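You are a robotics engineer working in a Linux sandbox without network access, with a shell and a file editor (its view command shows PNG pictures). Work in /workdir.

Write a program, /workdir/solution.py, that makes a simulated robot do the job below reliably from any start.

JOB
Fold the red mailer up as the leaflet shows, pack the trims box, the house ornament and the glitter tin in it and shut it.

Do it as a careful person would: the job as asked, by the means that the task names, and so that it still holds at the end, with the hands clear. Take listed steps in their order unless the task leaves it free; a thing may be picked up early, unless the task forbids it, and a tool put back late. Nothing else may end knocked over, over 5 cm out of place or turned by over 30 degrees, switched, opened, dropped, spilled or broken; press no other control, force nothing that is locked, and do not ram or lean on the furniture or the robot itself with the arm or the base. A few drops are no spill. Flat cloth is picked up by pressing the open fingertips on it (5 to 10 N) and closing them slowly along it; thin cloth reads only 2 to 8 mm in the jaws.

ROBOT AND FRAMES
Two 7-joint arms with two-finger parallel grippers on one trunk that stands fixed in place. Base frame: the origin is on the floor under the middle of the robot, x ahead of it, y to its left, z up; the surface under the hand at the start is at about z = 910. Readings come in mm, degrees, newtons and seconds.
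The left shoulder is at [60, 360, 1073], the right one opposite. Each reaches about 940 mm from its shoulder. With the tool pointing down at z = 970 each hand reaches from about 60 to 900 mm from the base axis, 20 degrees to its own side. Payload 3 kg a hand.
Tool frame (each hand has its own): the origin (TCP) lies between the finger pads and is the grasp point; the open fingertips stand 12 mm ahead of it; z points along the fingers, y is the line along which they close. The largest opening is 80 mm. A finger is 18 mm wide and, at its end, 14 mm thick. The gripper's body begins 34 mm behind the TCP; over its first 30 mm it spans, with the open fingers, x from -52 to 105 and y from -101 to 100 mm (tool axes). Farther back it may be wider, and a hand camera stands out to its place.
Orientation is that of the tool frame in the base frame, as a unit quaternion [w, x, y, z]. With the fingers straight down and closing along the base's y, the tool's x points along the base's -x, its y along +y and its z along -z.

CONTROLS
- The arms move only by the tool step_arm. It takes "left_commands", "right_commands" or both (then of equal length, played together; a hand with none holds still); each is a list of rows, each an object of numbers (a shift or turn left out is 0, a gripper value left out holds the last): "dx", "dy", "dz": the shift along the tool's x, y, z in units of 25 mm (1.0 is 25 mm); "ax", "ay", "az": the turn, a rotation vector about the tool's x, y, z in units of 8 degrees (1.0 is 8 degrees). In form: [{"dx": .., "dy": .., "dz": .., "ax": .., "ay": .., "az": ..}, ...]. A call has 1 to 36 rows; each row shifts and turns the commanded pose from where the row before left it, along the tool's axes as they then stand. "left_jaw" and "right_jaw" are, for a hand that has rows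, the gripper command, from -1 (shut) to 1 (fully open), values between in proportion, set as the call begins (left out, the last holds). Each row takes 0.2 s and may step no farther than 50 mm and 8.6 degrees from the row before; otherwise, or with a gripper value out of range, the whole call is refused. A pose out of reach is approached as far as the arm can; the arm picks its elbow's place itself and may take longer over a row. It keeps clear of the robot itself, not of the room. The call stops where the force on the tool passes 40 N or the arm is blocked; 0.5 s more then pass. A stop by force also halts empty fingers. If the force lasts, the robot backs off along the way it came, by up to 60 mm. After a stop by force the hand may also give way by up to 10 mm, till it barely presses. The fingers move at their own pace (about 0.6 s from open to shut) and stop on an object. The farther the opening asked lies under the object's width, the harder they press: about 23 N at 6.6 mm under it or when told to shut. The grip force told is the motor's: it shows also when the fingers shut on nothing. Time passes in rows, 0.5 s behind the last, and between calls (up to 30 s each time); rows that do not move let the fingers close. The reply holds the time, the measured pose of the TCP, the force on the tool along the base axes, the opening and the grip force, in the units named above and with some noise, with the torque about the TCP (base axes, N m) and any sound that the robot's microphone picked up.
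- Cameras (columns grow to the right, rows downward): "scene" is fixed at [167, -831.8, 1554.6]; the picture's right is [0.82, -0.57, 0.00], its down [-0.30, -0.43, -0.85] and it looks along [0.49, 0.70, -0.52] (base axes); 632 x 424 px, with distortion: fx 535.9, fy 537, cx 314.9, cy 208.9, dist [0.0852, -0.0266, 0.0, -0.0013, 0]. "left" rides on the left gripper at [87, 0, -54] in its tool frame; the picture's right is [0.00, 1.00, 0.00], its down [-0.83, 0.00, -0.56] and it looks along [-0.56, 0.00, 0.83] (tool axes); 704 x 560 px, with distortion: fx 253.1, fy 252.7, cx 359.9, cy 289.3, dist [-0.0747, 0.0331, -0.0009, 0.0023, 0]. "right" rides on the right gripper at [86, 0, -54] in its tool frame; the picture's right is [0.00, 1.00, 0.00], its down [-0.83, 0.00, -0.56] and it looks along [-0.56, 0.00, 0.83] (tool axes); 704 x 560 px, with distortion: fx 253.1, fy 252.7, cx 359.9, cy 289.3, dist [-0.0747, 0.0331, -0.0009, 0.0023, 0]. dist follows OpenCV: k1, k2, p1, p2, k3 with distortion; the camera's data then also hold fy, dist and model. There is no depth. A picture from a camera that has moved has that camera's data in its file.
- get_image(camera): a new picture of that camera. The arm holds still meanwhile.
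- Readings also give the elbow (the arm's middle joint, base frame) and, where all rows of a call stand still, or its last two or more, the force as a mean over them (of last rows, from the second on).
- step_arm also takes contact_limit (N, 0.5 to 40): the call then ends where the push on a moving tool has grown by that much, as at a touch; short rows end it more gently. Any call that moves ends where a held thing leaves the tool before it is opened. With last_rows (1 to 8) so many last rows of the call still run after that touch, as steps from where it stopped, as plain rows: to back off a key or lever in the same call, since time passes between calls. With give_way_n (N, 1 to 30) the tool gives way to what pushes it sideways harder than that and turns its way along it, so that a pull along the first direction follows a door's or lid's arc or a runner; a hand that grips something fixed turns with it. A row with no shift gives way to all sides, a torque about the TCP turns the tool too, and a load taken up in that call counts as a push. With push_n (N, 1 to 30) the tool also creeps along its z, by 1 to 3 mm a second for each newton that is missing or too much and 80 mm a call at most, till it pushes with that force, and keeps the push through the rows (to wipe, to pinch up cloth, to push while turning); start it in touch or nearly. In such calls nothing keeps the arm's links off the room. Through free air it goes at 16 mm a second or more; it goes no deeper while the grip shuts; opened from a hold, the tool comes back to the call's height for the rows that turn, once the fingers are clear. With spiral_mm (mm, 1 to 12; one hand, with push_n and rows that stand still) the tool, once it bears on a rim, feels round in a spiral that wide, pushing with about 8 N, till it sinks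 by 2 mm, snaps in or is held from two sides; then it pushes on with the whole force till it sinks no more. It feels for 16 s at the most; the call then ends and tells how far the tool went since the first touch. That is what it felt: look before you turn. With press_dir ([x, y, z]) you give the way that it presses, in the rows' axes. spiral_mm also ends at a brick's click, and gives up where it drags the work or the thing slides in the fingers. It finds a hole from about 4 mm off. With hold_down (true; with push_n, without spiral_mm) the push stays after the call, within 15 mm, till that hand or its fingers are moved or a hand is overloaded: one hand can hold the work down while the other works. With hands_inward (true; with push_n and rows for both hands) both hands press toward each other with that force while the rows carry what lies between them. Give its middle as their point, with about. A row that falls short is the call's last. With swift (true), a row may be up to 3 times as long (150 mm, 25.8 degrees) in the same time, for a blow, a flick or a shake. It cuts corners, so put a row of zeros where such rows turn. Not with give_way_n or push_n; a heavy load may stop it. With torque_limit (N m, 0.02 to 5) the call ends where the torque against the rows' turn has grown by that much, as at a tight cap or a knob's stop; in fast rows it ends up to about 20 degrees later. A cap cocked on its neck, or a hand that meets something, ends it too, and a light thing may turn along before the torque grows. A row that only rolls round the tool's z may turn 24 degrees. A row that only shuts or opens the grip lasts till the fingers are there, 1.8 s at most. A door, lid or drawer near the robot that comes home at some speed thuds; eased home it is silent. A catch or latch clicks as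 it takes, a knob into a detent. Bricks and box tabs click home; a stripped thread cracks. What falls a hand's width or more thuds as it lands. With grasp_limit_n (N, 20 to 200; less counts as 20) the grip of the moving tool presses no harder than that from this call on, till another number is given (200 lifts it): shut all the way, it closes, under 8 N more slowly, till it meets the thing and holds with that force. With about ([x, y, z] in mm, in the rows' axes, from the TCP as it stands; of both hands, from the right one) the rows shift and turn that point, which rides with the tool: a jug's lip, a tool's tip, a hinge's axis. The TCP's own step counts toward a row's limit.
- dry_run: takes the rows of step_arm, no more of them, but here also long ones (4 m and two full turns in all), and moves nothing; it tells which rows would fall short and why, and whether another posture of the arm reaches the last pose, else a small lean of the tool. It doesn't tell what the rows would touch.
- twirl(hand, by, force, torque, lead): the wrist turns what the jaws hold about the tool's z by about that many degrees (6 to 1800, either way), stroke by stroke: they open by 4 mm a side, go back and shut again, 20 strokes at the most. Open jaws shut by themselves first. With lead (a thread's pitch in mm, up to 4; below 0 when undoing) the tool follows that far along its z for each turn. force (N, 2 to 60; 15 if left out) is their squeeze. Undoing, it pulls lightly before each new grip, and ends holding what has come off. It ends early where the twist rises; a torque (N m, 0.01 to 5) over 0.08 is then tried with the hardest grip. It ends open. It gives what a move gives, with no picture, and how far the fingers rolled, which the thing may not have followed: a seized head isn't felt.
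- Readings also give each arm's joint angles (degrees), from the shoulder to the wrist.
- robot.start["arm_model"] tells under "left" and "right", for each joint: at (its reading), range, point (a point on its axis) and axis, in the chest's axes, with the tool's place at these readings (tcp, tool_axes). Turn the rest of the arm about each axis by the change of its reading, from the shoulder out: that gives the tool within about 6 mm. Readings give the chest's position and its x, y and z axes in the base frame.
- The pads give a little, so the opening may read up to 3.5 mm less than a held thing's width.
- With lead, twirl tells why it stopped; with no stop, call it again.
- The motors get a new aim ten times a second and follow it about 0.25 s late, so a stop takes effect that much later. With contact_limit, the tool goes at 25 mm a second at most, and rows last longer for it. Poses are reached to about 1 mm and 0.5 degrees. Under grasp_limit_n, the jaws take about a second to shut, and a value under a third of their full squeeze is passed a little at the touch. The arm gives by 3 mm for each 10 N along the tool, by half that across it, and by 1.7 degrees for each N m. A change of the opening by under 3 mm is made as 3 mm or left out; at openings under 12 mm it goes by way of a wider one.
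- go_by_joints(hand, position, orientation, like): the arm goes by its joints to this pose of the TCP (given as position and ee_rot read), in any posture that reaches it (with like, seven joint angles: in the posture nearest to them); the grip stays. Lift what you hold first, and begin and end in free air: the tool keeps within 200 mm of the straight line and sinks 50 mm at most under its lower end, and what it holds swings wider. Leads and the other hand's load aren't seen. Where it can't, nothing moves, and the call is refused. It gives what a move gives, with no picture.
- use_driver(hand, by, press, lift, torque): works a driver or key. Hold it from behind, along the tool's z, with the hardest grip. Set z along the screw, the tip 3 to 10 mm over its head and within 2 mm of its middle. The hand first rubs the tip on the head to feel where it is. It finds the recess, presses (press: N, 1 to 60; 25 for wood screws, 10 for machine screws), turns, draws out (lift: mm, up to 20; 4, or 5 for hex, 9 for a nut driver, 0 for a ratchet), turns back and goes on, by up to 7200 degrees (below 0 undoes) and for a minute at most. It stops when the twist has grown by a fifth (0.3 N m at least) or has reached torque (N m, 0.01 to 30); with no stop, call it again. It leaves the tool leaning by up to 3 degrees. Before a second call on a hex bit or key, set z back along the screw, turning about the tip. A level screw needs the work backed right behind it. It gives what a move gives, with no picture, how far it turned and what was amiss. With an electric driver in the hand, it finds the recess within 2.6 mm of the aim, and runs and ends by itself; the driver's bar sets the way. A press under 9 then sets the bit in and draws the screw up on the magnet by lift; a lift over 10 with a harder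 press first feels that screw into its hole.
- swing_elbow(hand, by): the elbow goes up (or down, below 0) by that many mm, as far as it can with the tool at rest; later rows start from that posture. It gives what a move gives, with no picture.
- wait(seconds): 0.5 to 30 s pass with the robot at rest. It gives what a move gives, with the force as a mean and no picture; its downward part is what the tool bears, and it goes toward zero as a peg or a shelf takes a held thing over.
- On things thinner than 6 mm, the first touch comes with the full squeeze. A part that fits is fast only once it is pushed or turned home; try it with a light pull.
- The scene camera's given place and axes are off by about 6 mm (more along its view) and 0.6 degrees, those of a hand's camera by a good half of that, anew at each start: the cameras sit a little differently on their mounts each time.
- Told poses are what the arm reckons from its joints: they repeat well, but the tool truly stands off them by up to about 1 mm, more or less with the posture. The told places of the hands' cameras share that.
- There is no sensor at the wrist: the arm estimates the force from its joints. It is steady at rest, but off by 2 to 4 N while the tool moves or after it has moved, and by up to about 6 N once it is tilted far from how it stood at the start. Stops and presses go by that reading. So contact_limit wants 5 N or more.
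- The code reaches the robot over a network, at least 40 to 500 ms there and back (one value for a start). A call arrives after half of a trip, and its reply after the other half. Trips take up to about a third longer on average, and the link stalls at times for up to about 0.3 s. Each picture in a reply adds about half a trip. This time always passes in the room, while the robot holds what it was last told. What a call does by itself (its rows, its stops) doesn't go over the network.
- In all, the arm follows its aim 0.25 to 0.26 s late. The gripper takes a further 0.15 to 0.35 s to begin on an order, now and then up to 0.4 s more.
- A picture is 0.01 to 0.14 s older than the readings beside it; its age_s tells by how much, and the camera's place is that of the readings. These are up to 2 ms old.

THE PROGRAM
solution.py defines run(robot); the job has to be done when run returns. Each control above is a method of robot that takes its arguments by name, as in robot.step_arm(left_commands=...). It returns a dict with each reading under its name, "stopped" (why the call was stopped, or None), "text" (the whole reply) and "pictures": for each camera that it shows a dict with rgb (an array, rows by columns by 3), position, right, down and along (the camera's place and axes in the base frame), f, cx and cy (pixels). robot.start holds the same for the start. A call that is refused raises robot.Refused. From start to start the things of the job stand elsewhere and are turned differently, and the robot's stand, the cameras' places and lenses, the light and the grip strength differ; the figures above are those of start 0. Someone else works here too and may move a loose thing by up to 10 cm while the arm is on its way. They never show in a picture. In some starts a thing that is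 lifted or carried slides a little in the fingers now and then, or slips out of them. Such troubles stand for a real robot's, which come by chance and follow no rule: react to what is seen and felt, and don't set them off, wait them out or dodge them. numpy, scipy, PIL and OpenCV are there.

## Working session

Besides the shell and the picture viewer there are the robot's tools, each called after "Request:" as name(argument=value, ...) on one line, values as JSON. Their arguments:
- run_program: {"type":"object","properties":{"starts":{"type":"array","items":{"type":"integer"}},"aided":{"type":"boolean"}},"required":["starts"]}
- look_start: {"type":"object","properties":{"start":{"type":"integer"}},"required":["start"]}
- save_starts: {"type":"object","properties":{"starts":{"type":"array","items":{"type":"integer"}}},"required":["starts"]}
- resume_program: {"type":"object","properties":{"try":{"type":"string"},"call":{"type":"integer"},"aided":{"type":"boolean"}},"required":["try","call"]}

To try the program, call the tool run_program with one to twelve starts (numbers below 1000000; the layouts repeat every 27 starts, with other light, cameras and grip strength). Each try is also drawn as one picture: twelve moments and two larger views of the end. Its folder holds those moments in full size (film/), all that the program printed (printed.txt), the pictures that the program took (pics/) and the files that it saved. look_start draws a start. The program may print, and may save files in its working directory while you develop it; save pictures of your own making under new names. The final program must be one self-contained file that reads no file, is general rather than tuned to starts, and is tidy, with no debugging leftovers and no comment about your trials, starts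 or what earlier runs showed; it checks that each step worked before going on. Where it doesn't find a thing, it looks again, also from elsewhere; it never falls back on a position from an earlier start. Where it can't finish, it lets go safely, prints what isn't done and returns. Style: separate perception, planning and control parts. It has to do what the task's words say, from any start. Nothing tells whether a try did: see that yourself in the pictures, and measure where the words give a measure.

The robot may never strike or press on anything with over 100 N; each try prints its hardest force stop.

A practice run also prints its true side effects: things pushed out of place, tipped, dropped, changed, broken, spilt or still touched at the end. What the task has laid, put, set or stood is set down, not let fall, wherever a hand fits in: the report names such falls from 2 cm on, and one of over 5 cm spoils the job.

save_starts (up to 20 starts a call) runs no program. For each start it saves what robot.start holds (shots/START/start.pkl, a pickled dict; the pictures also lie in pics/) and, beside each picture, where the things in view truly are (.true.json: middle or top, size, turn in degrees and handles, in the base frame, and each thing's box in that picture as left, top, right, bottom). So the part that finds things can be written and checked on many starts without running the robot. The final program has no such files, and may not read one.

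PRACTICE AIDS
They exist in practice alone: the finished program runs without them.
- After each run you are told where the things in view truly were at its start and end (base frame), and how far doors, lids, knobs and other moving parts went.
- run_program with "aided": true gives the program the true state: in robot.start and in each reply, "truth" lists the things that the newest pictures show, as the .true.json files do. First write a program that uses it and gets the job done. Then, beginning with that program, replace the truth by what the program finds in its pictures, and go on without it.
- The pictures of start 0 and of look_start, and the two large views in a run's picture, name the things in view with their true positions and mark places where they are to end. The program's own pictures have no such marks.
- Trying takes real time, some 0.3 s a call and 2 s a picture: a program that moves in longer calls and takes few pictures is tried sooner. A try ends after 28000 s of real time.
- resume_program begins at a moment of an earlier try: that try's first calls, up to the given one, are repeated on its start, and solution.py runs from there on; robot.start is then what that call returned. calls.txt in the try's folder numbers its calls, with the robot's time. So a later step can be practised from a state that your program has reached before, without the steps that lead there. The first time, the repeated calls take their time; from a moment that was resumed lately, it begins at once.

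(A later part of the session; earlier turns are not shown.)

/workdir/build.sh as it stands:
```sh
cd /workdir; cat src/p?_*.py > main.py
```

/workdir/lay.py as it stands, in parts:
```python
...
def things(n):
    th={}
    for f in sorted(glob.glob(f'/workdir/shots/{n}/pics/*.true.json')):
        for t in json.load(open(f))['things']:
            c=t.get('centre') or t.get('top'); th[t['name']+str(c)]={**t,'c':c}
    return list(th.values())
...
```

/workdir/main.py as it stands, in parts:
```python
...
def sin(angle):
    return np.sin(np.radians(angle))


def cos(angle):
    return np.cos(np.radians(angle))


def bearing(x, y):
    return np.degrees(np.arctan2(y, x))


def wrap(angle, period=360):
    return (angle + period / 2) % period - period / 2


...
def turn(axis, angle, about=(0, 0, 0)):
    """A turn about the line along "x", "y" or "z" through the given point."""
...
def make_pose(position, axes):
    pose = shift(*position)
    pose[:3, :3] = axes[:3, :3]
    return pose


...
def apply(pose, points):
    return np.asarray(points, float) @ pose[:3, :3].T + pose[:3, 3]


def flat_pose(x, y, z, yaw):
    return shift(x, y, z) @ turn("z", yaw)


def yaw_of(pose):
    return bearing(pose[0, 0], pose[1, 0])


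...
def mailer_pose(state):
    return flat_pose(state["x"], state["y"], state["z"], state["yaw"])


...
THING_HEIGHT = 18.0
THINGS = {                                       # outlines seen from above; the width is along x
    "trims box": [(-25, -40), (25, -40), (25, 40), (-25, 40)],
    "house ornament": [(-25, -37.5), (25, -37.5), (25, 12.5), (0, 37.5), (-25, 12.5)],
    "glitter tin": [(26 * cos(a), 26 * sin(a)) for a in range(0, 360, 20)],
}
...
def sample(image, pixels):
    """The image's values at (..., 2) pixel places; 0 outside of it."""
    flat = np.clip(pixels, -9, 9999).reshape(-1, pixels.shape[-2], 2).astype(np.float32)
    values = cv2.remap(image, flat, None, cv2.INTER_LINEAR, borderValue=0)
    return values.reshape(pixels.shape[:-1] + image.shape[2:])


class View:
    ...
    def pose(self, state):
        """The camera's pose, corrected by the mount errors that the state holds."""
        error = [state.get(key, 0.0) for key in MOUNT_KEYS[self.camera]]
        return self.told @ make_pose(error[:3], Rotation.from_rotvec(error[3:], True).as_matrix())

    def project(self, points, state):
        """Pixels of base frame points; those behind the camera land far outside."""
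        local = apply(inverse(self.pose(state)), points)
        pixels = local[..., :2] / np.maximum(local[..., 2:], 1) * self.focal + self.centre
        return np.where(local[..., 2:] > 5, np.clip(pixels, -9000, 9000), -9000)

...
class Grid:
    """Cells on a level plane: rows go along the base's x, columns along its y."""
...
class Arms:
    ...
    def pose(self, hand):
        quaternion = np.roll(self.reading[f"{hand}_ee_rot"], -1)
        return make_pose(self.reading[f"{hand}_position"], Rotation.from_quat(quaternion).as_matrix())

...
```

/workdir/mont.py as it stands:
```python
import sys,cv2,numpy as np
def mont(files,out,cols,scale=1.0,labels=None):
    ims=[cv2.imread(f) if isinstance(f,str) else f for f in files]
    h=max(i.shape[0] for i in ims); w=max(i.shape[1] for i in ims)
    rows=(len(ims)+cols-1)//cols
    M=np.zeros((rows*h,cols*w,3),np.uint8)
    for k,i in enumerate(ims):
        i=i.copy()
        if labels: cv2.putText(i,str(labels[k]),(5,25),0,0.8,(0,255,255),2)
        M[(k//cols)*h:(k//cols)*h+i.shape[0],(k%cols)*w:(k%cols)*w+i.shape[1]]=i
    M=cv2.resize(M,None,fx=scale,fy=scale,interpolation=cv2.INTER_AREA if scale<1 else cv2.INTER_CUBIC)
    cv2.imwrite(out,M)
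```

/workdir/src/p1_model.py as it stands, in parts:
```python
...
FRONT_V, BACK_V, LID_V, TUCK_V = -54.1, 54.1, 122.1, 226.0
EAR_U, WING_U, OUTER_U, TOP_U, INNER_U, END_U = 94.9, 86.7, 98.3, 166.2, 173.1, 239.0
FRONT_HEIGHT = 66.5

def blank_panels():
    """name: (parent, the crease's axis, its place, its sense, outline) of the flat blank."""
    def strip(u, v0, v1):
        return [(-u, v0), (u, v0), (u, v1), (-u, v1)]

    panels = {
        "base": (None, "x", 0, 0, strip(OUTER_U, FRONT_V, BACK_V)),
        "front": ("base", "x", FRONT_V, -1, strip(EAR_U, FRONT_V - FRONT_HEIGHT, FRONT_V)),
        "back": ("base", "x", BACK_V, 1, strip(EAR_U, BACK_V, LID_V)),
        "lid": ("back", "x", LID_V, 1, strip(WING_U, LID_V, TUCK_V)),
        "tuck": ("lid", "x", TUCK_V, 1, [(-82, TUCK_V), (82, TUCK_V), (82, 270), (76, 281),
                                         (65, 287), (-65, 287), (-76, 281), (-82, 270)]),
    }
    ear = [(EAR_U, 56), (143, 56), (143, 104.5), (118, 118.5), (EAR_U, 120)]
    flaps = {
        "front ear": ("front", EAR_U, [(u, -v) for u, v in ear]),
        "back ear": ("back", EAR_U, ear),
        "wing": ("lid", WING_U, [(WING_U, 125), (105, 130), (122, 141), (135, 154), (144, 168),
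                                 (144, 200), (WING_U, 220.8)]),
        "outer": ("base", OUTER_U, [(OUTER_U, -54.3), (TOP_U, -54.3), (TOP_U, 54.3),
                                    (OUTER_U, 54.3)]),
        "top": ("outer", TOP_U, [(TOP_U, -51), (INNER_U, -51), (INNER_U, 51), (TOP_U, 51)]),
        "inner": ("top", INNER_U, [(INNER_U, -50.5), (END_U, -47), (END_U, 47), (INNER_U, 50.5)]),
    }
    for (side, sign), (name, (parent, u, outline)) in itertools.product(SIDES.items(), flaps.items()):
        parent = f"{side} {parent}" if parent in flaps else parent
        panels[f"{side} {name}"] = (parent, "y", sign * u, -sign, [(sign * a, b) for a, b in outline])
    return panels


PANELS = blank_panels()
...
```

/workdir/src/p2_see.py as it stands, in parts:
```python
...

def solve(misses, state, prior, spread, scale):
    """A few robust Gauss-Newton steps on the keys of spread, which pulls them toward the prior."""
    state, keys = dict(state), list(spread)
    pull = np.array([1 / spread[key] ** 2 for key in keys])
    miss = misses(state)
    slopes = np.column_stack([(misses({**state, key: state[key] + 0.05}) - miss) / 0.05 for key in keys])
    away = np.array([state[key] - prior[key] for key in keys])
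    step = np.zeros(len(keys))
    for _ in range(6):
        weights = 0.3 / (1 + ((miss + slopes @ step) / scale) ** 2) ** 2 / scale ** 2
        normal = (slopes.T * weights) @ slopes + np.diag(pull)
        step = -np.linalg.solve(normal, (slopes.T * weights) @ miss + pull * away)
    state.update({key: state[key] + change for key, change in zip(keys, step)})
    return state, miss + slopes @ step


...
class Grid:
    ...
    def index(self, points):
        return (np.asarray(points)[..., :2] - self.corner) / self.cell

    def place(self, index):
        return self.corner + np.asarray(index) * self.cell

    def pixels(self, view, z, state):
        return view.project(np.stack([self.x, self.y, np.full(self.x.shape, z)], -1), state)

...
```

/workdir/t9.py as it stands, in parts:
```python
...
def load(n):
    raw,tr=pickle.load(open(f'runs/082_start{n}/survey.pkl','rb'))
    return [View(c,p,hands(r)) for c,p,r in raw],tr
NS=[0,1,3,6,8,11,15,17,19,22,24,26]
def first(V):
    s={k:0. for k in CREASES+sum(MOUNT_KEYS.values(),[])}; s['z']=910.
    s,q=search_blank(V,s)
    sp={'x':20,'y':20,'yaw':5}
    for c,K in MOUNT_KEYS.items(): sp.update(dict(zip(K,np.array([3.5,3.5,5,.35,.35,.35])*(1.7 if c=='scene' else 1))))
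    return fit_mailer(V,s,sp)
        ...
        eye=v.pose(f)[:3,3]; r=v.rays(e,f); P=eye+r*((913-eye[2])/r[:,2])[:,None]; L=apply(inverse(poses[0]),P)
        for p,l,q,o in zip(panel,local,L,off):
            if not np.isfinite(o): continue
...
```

```bash
cd /workdir; python3 - <<'E'
import re
s=open('src/p1_model.py').read()
s=s.replace("94.9, 86.7, 98.3, 166.2, 173.1, 239.0","94.9, 86.7, 98.3, 166.2, 173.1, 238.5").replace("FRONT_HEIGHT = 66.5","FRONT_HEIGHT = 67.3")
s=s.replace("(65, 287), (-65, 287)","(65, 286.6), (-65, 286.6)")
s=s.replace("ear = [(EAR_U, 56), (143, 56), (143, 104.5), (118, 118.5), (EAR_U, 120)]","ear = [(EAR_U, 57), (144.3, 57), (144.3, 103.7), (118, 118.2), (EAR_U, 119.3)]")
s=s.replace("""[(WING_U, 125), (105, 130), (122, 141), (135, 154), (144, 168),
                                 (144, 200), (WING_U, 220.8)]""","""[(WING_U, 123), (105, 127.6), (123, 140), (136, 153.5), (145.3, 168.5),
                                 (145.3, 198), (WING_U, 219.3)]""")
s=s.replace("54.3","55.4").replace("(TOP_U, -51), (INNER_U, -51), (INNER_U, 51), (TOP_U, 51)","(TOP_U, -51.4), (INNER_U, -51.4), (INNER_U, 51.4), (TOP_U, 51.4)")
s=s.replace("(INNER_U, -50.5), (END_U, -47), (END_U, 47), (INNER_U, 50.5)","(INNER_U, -51.4), (END_U, -47.9), (END_U, 47.9), (INNER_U, 51.4)")
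open('src/p1_model.py','w').write(s)
E
bash build.sh; cat >> t9.py <<'E'
  im=np.zeros((1260,780,3),np.uint8); pr=lambda P:np.int32(np.c_[np.abs(np.array(P)[:,0])*3,(292-np.array(P)[:,1])*3])
  for p in PANELS.values(): cv2.polylines(im,[pr(p[-1])],True,(0,0,255))
  for x,y in pr(np.vstack(ALL)):
    if 0<=y<1260 and x<780: im[y,x,:2]=np.minimum(im[y,x,:2].astype(int)+90,255)
  cv2.imwrite('view/b.png',im)
E
sed -i 's/^  acc={}/  acc={}; ALL=[]/; s/^        for p,l,q,o in zip/        ALL.append(L[np.isfinite(off)\&(np.linalg.norm(P-eye,axis=1)<330)])\n        for p,l,q,o in zip/' t9.py; python3 t9.py | grep -v "^lid\|^back\|tuck  *\[-"
```

```text
0 0.93 [ 0.1  0.2 -0.5] [ 1.4 -4.3 -2.9  0.1 -0.3  0.2 -1.5  1.4  0.9 -0.6 -0.2  0.2] 1.1
1 0.95 [-0.5 -1.6  0.3] [-2.  -2.7  4.6 -0.   0.2  0.1  1.3 -5.  -1.5 -0.3  0.   0. ] 1.1
3 0.90 [ 1.3  0.3 -0.1] [ 1.1 -4.4  0.8  0.  -0.2  0.1  1.8  0.3  4.6 -0.2  0.1  0.1] 1.2
6 0.93 [0.4 0.8 0.2] [-5.8 -1.2  0.7  0.2  0.  -0.4  0.8 -1.7  0.4 -0.2  0.3 -0. ] 0.8
8 0.95 [0.4 0.5 0.4] [ 1.9 -2.7  1.4  0.   0.2 -0.2 -0.3  1.2  6.9 -0.1 -0.1 -0.6] 0.8
11 0.95 [-0.2  0.3  0.2] [ 0.7  1.5  0.5 -0.   0.1  0.2  0.5 -1.2  2.3 -0.1  0.  -0.2] 0.8
15 0.94 [-0.4  0.5 -0.1] [-1.9  1.7  0.4 -0.4 -0.  -0.1  0.5 -0.6 -4.5 -0.2  0.3 -0.2] 1.1
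17 0.93 [-1.   1.8  0.3] [ 2.4  2.7  0.  -0.1 -0.1  0.2  2.9 -0.7 -0.8 -0.2 -0.  -0.3] 1.1
19 0.96 [-0.8  0.  -0.1] [-3.8  0.5 -0.  -0.2 -0.   0.   4.5 -3.7 -1.5 -0.2  0.4 -0.2] 1.2
22 0.91 [-1.  -0.1 -0.3] [-3.4  1.3 -0.4  0.1 -0.2  0.2  2.8 -3.1 -2.5  0.2  0.  -0.1] 0.8
24 0.90 [-1.1  0.7 -0.3] [ 0.7  1.9  6.8  0.1  0.2 -0.2 -0.1  2.8  5.6 -0.2  0.3 -0.2] 0.7
26 0.91 [ 0.9 -0.5  0.2] [-2.  -0.8  9.2  0.  -0.  -0.2  0.2  0.9  6.8 -0.2  0.5 -0.2] 0.7
front            [-1.  0.]   1.3(   3)   1.6(   1)   1.0(   3)   nan(   0)
front            [ 0. -1.]  -0.0( 653)   0.2( 177)  -0.0( 653)   0.2( 177)
front            [1. 0.]   1.0(   3)   nan(   0)   1.3(   3)   1.6(   1)
right back ear   [0.1 1. ]   0.3(  39)  -0.0(  22)   0.3(  32)   0.0(  42)
right back ear   [0.5 0.9]   0.3(  71)   0.3(  38)   0.3(  82)   0.0(  51)
right back ear   [1. 0.]   0.2( 130)   0.1(  27)   0.2( 222)  -0.0(  24)
right front ear  [ 0.1 -1. ]  -0.1(  56)   0.0(  30)   0.1(  80)   0.1(  40)
right front ear  [ 0.5 -0.9]  -0.1(  80)   0.2(  55)   0.1( 113)   0.1(  63)
right front ear  [ 1. -0.]   0.4( 109)  -0.3(  69)   0.1( 174)   0.2(  79)
right inner      [ 0.1 -1. ]  -0.1( 118)  -0.1(  95)   0.2( 195)  -0.0( 132)
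right inner      [0.1 1. ]   0.2(  95)   0.1( 130)   0.2( 173)   0.0( 167)
right inner      [1. 0.]  -0.2(  75)  -0.0( 172)  -0.5( 185)   0.1( 217)
right outer      [ 0. -1.]   0.0(  46)  -0.1(  35)   0.2(  82)   0.0(  35)
right outer      [0. 1.]   0.2(  28)  -0.0(  48)   0.2(  56)  -0.2(  52)
right outer      [1. 0.]   0.9(  22)   0.3(   8)   0.8(  36)   1.0(   5)
right top        [ 0. -1.]  -0.0(  12)  -0.3(   8)   0.2(  20)  -0.2(   9)
right top        [0. 1.]   0.1(   7)  -0.3(  12)  -0.0(  14)  -0.4(  13)
right wing       [ 0.2 -1. ]   0.0(  10)  -0.1(  17)   0.1(  23)  -0.0(   9)
right wing       [0.3 0.9]   0.2( 123)   0.1(  52)   0.1(  91)   0.1(  87)
right wing       [ 0.6 -0.8]   0.2(  28)   0.1(  36)   0.2(  53)   0.2(  20)
right wing       [ 0.7 -0.7]  -0.3(  21)  -0.4(  27)  -0.4(  45)  -0.3(  12)
right wing       [ 0.8 -0.5]  -0.0(  24)   0.2(  24)   0.0(  43)  -0.2(  12)
right wing       [1. 0.]   0.3(  44)   0.4(  34)   0.2(  56)  -0.2(  24)
tuck             [0. 1.]   0.1( 110)   0.3( 151)   0.1( 110)   0.3( 151)
tuck             [0.5 0.9]  -0.3(   6)   0.4(  15)  -0.2(   8)   0.1(   8)
tuck             [0.9 0.5]   0.2(  14)   0.3(  10)  -0.1(   9)  -0.1(   9)
tuck             [1. 0.]   0.6(  58)   0.9(  40)   0.4(  57)   0.0(  40)
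```

View /workdir/view/a.png

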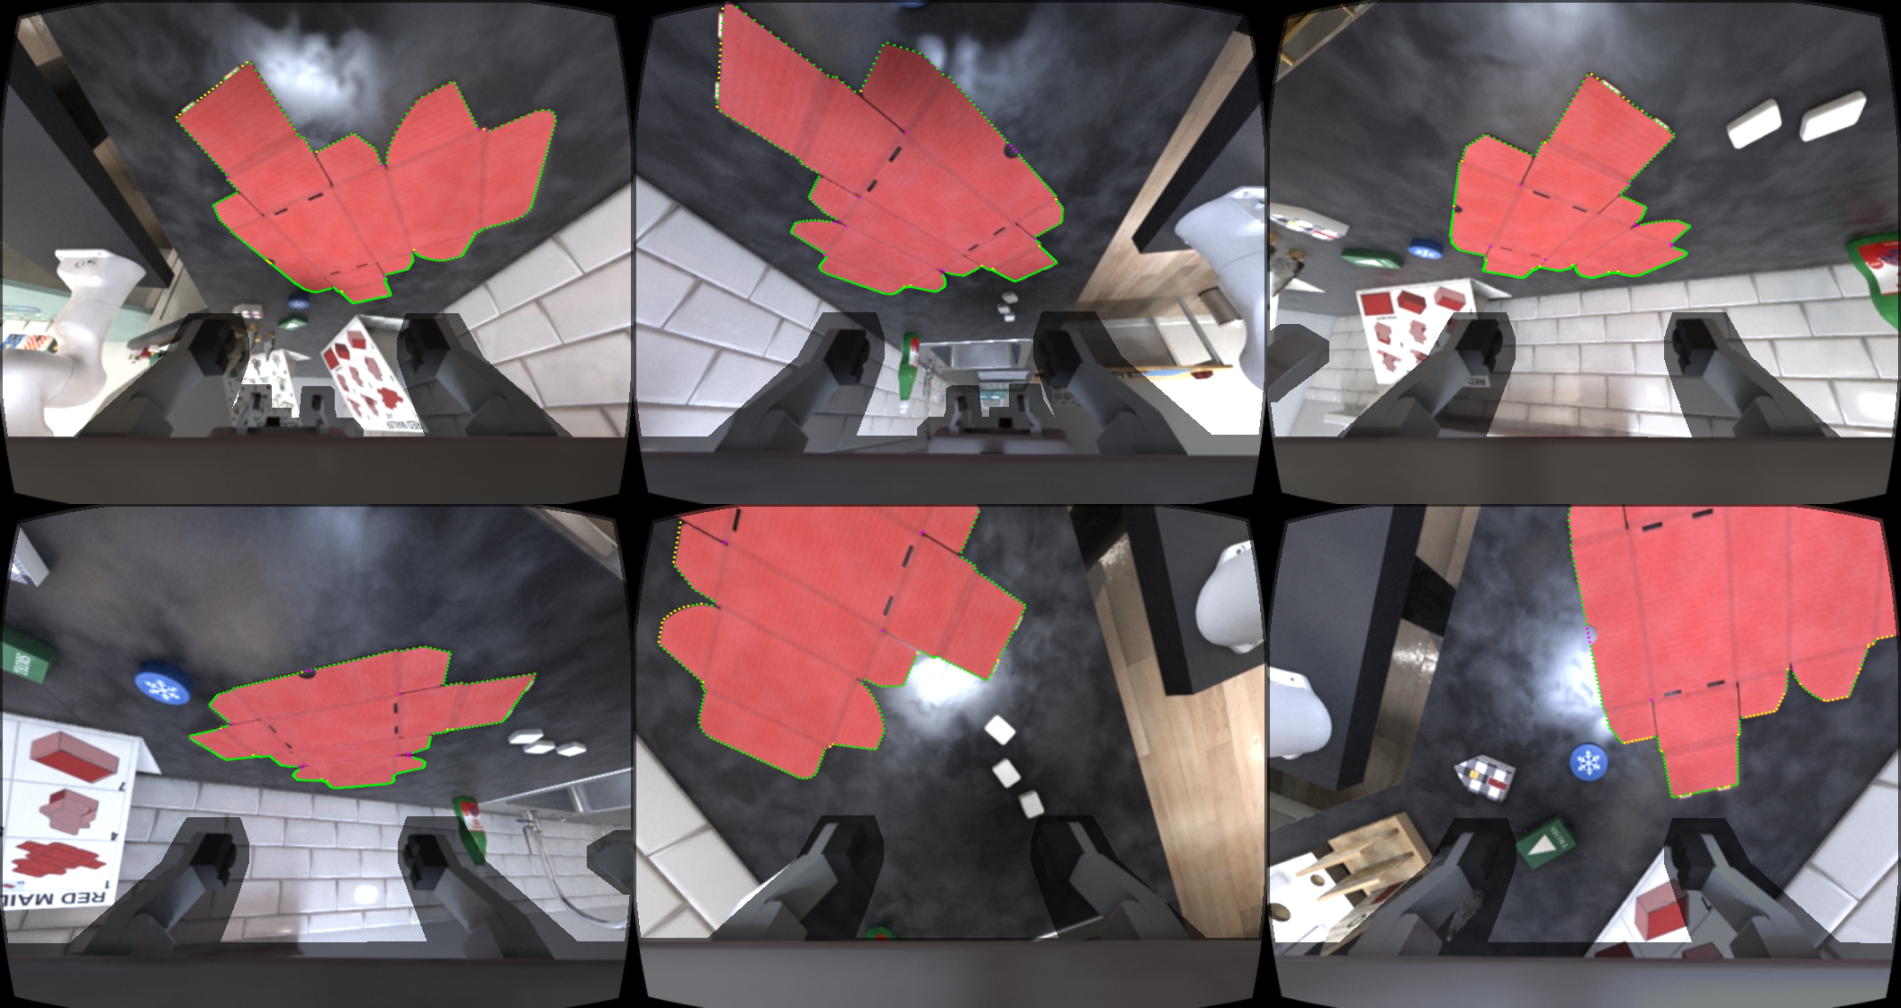

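```bash
cd /workdir; cat > t10.py <<'E'
from t9 import *
from mont import mont
ims=[]
for n in NS[:8]:
    V,tr=load(n); f,sh=first(V)
    for name in THINGS:
        t=[t for t in tr if t['name']==name][0]; c=np.array(t['centre'])
        g=Grid((-55,55),(-55,55),.5); P=apply(flat_pose(c[0],c[1],928,t['yaw']),np.stack([g.y,-g.x,0*g.x],-1))
        def q(v):
            d=v.pose(f)[:3,3]-c; return sample(v.shown,v.project(P,f)).mean()**8*d[2]/np.linalg.norm(d)**3*v.focal[0]**2
        v=max(V,key=q); ims.append(np.clip(sample(v.rgb,v.project(P,f)),0,255).astype(np.uint8)[:,:,::-1])
mont(ims,'view/a.png',6)
E
python3 t10.py
```

```text
(no output)
```

View /workdir/view/a.png

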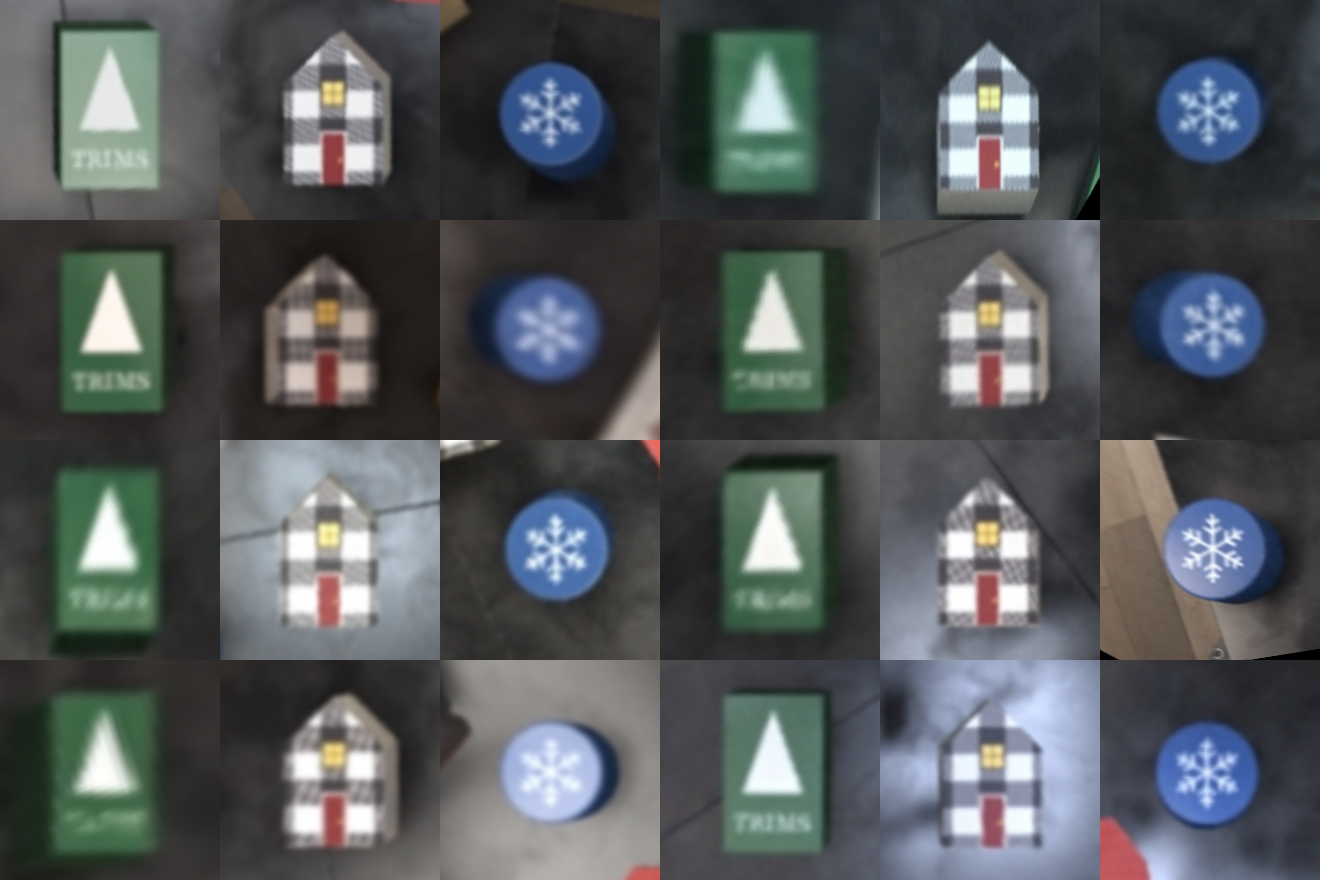

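```bash
cd /workdir; cat > src/p3_things.py <<'E'


def top_colours(name, x, y):
    """How a thing that lies on the dark counter looks from above, at these places on it."""
    white = (225, 225, 225)
    if name == "trims box":
        layers = [(True, (55, 105, 65)), ((y > -10) & (np.abs(x) < (32 - y) * 0.345), white),
                  ((np.abs(x) < 19) & (np.abs(y + 24.5) < 4), (105, 145, 115))]
    elif name == "house ornament":
        column, row = np.abs(np.abs(x) - 13.7) < 7, np.abs(wrap(y - 3, 28.3)) < 7
        layers = [(True, (70, 70, 75)), (column | row, (125, 125, 125)), (column & row, white),
                  ((np.abs(x) < 5.5) & (y < -12), (150, 55, 60)),
                  ((np.abs(x) < 5.5) & (np.abs(y - 8) < 5.5), (215, 185, 100))]
    else:
        radius, angle = np.hypot(x, y), np.abs(wrap(bearing(x, y), 60))
        out, aside = radius * cos(angle), radius * sin(angle)
        twigs = (aside < 4) & ((np.abs(out - aside - 9) < 1) | (np.abs(out - aside - 13) < 0.7))
        layers = [(True, (55, 85, 160)), ((radius < 18) & ((aside < 0.9) | twigs), white)]
    colours = np.full((*x.shape, 3), 50, np.float32)
    for where, colour in layers:
        colours[where & (depth_in(THINGS[name], x, y) > 0)] = colour
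    return colours


def depth_in(outline, x, y):
    """How far places lie inside a convex, counter-clockwise outline."""
    outline = np.array(outline, float)
    sides = np.roll(outline, -1, 0) - outline
    sides /= np.linalg.norm(sides, axis=1, keepdims=True)
    return np.min([dx * (y - b) - dy * (x - a) for (a, b), (dx, dy) in zip(outline, sides)], 0)


def features(rgb):
    """Brightness and, weighted more, two colour differences."""
    return (rgb @ np.array([[0.33, 1.5, -0.5], [0.33, -1.5, -0.5], [0.33, 0, 1]])).astype(np.float32)


def detail(view, points, state):
    """How many pixels of the view a square mm of a level face at the points fills."""
    to_eye = view.pose(state)[:3, 3] - points
    return view.focal.prod() * np.maximum(to_eye[..., 2], 0) / np.linalg.norm(to_eye, axis=-1) ** 3


def search_things(views, state, names, grid, z):
    """Looks for the things' tops at that height. Gives the likeliest poses of each thing's foot."""
    points, blend, weights = grid.points(z), 0, 1e-9
    for view in views:
        pixels = view.project(points, state)
        weight = (sample(view.shown, pixels) * detail(view, points, state) ** 2)[..., None]
        blend, weights = blend + weight * sample(view.rgb, pixels), weights + weight
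    seen = cv2.GaussianBlur(features(blend / weights), (0, 0), 2 / grid.cell)
    patch = Grid((-16 * grid.cell, 17 * grid.cell), (-16 * grid.cell, 17 * grid.cell), grid.cell)
    found = {}
    for name in names:
        yaws, scores = np.arange(0, 60 if name == "glitter tin" else 360, 12), []
        for yaw in yaws:
            x, y, _ = np.moveaxis(apply(turn("z", -yaw), patch.points(0)), -1, 0)
            pattern = cv2.GaussianBlur(features(top_colours(name, x, y)), (0, 0), 2 / grid.cell)
            mask = np.float32(depth_in(THINGS[name], x, y) > -7)
            pattern = (pattern - pattern[mask > 0].mean(0)) * mask[..., None]
            sums, squares = (cv2.filter2D(image, -1, mask) for image in (seen, seen ** 2))
            spread = np.sqrt(np.maximum(squares - sums ** 2 / mask.sum(), 0).sum(-1) + 100 * mask.sum())
            match = sum(cv2.filter2D(seen[..., k], -1, pattern[..., k]) for k in range(3))
            scores.append(match / spread / np.linalg.norm(pattern))
        best = np.max(scores, 0)
        peaks = np.argwhere(best == ndimage.maximum_filter(best, int(30 / grid.cell)))
        peaks = peaks[np.argsort(-best[tuple(peaks.T)])[:3]]
        found[name] = [flat_pose(*grid.place(peak), z - THING_HEIGHT,
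                                 yaws[np.argmax([score[tuple(peak)] for score in scores])]) for peak in peaks]
    return found


def fit_thing(views, state, name, pose, spread=(10, 10, 0, 0, 0, 15)):
    """Fits a thing's pose to the views, as freely as the spread (three shifts, three turns) says.
    Gives the pose and how well its top matches, from 0 to 1."""
    grid = Grid((-42, 42.1), (-42, 42.1), 0.5)
    inside = depth_in(THINGS[name], grid.x, grid.y)[::3, ::3] > 2
    points = grid.points(THING_HEIGHT)[::3, ::3][inside]
    pattern = cv2.GaussianBlur(features(top_colours(name, grid.x, grid.y)), (0, 0), 2.4)[::3, ::3][inside]

    def standard(values):
        values = values - values.mean(0)
        return values.ravel() / np.sqrt((values ** 2).sum(1).mean() + 25)

    def moved(change):
        values = [change.get(k, 0.0) for k in range(6)]
        return pose @ make_pose(values[:3], Rotation.from_rotvec(values[3:], True).as_matrix())

    def pairs(change):
        for view, use in usable:
            pixels = view.project(apply(moved(change), points[use]), state)
            yield standard(features(sample(view.rgb, pixels))), standard(pattern[use])

    def misses(change):
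        return np.concatenate([seen - wanted for seen, wanted in pairs(change)])

    usable = [(view, sample(view.shown, view.project(apply(pose, points), state)) > 0.99) for view in views]
    usable = [(view, use) for view, use in usable if use.mean() > 0.5]
    sharpness = [detail(view, pose[:3, 3], state) * use.mean() ** 4 for view, use in usable]
    usable = [pair for pair, sharp in zip(usable, sharpness) if sharp > max(sharpness) / 3]
    if not usable:
        return pose, 0.0
    spread = {k: value for k, value in enumerate(spread) if value}
    change = prior = dict.fromkeys(spread, 0.0)
    for _ in range(9):
        change, _ = solve(misses, change, prior, spread, 1.5, nudge=0.4)
    return moved(change), max(np.corrcoef(*pair)[0, 1] for pair in pairs(change))


def find_counter_edge(views, state):
    """The counter's front edge as (x at y = 0, x per y), or None. Seen from over the counter it is
    a long line of change that keeps its place on the counter's level from view to view."""
    grid = Grid((200, 760), (-400, 520), 2.0)
    change, count = np.zeros((2, *grid.x.shape))
    for view in views:
        pixels = grid.pixels(view, state["z"], state)
        colours = np.log(cv2.GaussianBlur(sample(view.rgb, pixels), (1, 7), 0) + 15)
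        blank = cv2.dilate(sample(view.red, pixels), np.ones((9, 9))) > 0.5
        use = (sample(view.shown, pixels) > 0.99) & ~blank & (grid.x < view.pose(state)[0, 3] - 10)
        use = use * np.minimum(detail(view, grid.points(state["z"]), state), 0.5)
        change += use * np.minimum(np.linalg.norm(np.gradient(colours, axis=0), axis=-1), 0.2)
        count += use
    slopes = np.arange(-0.08, 0.081, 0.004)

    def along(image, slope):
        shear = np.array([[1, 0, 0], [slope, 1, slope * grid.corner[1] / grid.cell]])
        return cv2.warpAffine(image, shear, image.shape[::-1], flags=cv2.WARP_INVERSE_MAP + 1).sum(1)

    lines = np.array([along(change, slope) / (along(count, slope) + 30) for slope in slopes])
    lines -= ndimage.median_filter(lines, (1, 15))
    strong = np.flatnonzero(lines.max(0) > max(0.4 * lines.max(), 0.02))
    if not len(strong):
        return None
    lines[:, :max(strong[-1] - 6, 0)] = 0
    k, row = np.unravel_index(lines.argmax(), lines.shape)
    weights = np.maximum(lines[k, row - 2:row + 3], 0)
    return grid.corner[0] + grid.cell * np.average(np.arange(row - 2, row + 3), weights=weights), slopes[k]


def carve_heights(views, state, grid):
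    """How high something may stand on each cell: all that no view sees through to bare counter."""
    levels = np.array([3, 12, 24, 40, 60, 85, 110, 150, 200, 260])
    points = np.array([grid.points(state["z"] + level) for level in levels])
    ring = apply(mailer_pose(state), [(280 * cos(a), 70 + 260 * sin(a), 0) for a in range(0, 360, 3)])
    free = np.zeros(points.shape[:-1], bool)
    for view in views:
        colours = sample(view.rgb, view.project(ring, state))[sample(view.shown, view.project(ring, state)) > 0.99]
        if len(colours) > 15:
            level = colours.mean(1)
            counter = np.median(colours[level <= np.percentile(level, 70)], 0)
            relative = (view.rgb + 10) / (counter + 10)
            bare = (relative.max(-1) < 1.9) & (np.ptp(relative, axis=-1) < 0.22 * relative.mean(-1))
            bare = cv2.erode(np.float32(bare | (view.red > 0.8)) * view.shown, np.ones((3, 3)))
            free |= sample(bare, view.project(points, state)) > 0.99
    solid = np.cumprod(~free, 0).sum(0)
    return np.concatenate([[0], levels[1:], [500]])[solid].astype(float)
E
python3 - <<'E'
s=open('/workdir/src/p2_see.py').read()
s=s.replace("def solve(misses, state, prior, spread, scale):","def solve(misses, state, prior, spread, scale, nudge=0.05):").replace("state[key] + 0.05}) - miss) / 0.05","state[key] + nudge}) - miss) / nudge")
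s=s.replace("""    def pixels(self, view, z, state):
        return view.project(np.stack([self.x, self.y, np.full(self.x.shape, z)], -1), state)""","""    def points(self, z):
        return np.stack([self.x, self.y, np.full(self.x.shape, z)], -1)

    def pixels(self, view, z, state):
        return view.project(self.points(z), state)""")
open('/workdir/src/p2_see.py','w').write(s)
E
bash build.sh; cat > t10.py <<'E'
from t9 import *
from mont import mont
ims=[]
for n in NS:
    V,tr=load(n); f,sh=first(V); t0=time.time()
    e=find_counter_edge(V,f); t1=time.time(); te=min(t.get('centre',t.get('top'))[0] for t in things(n) if t['name']=='snowy tree')-113
    F=search_things(V,f,THINGS,Grid((380,1000),(-560,420),3.),928); t2=time.time(); o=[]
    for name in THINGS:
        t=[t for t in tr if t['name']==name][0]; c=np.array(t['centre'])
        R=sorted([fit_thing(V,f,name,P) for P in F[name]],key=lambda r:-r[1]); P=R[0][0]
        o.append('%s %.2f/%.2f'%(np.r_[P[:2,3]-c[:2],wrap(yaw_of(P)-t['yaw'],60 if 'tin' in name else 360)],R[0][1],R[1][1]))
    t3=time.time(); g=Grid((380,1100),(-640,660),8.); H=carve_heights(V,f,g)
    print(n,'%.1f %.3f'%(e[0]-te,e[1]) if e else None,*o,'%.1f %.1f %.1f %.1f'%(t1-t0,t2-t1,t3-t2,time.time()-t3))
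    im=cv2.applyColorMap(np.uint8(np.sqrt(np.minimum(H,260)/260)*255),cv2.COLORMAP_JET); im=cv2.resize(im,None,fx=3,fy=3,interpolation=0)
    for t in things(n):
        if 'mailer' not in t['name']: cv2.circle(im,tuple(np.int32(g.index(t['c'])[::-1]*3+1)),2,(255,255,255),-1)
    ims.append(im[::-1,::-1])
mont(ims,'view/a.png',3)
E
python3 t10.py
```

```text
0 57.0 0.020 [-0.9  1.9  0.4] 0.96/0.58 [ 1.7 -0.4 -0. ] 0.95/0.51 [  1.6   1.9 -29.7] 0.75/0.35 0.3 2.6 0.5 0.7
1 5.3 0.004 [-2.9  0.6  0. ] 0.94/0.63 [-1.2 -0.7  0.3] 0.94/0.58 [ -0.   -0.6 -29. ] 0.83/0.45 0.3 2.3 0.5 0.6
3 5.8 0.000 [-1.2  1.1  0.4] 0.96/0.68 [1.1 1.4 0.1] 0.93/0.67 [-0.2  1.6 29.3] 0.69/0.50 0.3 2.2 0.5 0.7
6 24.2 -0.048 [0.1 1.  0.7] 0.95/0.51 [1.5 1.1 0.6] 0.94/0.07 [  0.2   3.3 -29. ] 0.85/0.40 0.3 2.2 0.4 0.6
8 27.9 -0.052 [-0.7  2.4 -0.9] 0.94/0.56 [1.3 1.1 0.1] 0.94/0.60 [  0.5   2.7 -29.7] 0.89/0.21 0.3 2.2 0.5 0.7
11 5.8 0.000 [-0.5  1.9  0.6] 0.96/0.31 [1.7 2.3 0.1] 0.95/0.68 [  1.9   1.1 -29.2] 0.84/0.43 0.3 2.2 0.6 0.6
15 5.8 0.000 [-1.6  2.7  0. ] 0.94/0.61 [0.1 1.7 0. ] 0.95/0.61 [-0.3  0.9 30. ] 0.80/0.31 0.3 2.1 0.5 0.7
17 4.6 0.000 [-0.3  2.8 -0.2] 0.97/0.68 [1.2 1.5 0.4] 0.94/0.68 [  0.7   2.4 -29.7] 0.84/0.46 0.3 2.4 0.5 0.7
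19 5.8 0.000 [-0.6  2.   0.6] 0.96/0.62 [1.1 1.9 0.3] 0.93/0.50 [ -0.8   1.2 -29.8] 0.88/0.26 0.3 2.3 0.5 0.6
22 4.0 0.000 [-2.6  0.8  0.3] 0.97/0.63 [-0.7  0.9  0. ] 0.95/0.61 [ -1.    0.7 -30. ] 0.87/0.42 0.3 2.2 0.5 0.6
24 109.7 0.080 [-2.4  3.7 -0.2] 0.93/0.45 [ 0.9 -0.6  0.3] 0.92/0.65 [-0.3  0.6 29.8] 0.81/0.41 0.3 2.8 0.8 0.8
26 195.7 0.080 [2.9 2.6 0.6] 0.96/0.70 [ 3.2  2.5 -0.1] 0.92/0.58 [  1.2   2.3 -29. ] 0.77/0.46 0.3 2.5 0.7 0.8
```

View /workdir/view/a.png

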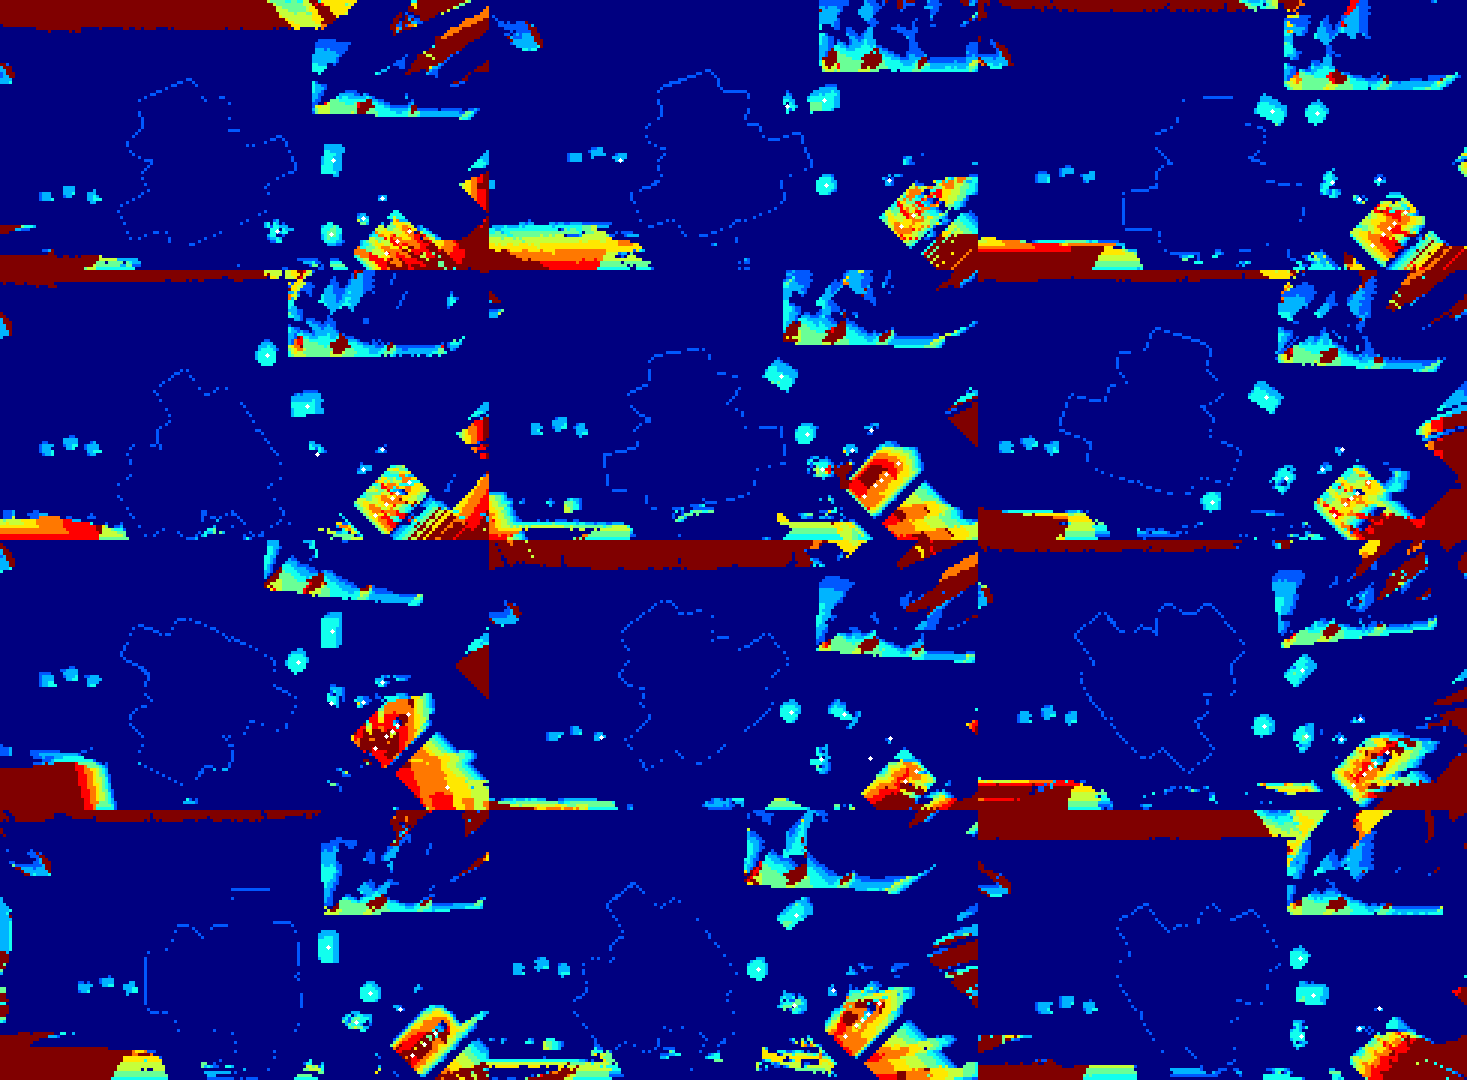

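```bash
cd /workdir; cat > t11.py <<'E'
from t9 import *
from mont import mont
ims=[]
for n in (0,6,24):
    V,tr=load(n); f,sh=first(V); te=min(t['c'][0] for t in things(n) if t['name']=='snowy tree')-113
    g=Grid((te-70,te+250),(-480,480),1.5)
    for k in (3,4,7,8):
        im=np.clip(sample(V[k].rgb,g.pixels(V[k],910,f))**.7*5.3,0,255).astype(np.uint8)[::-1,::-1,::-1].copy(); im[int(250/1.5),::10]=(0,255,0); ims.append(im)
mont(ims,'view/a.png',2)
E
python3 t11.py
```

```text
(no output)
```

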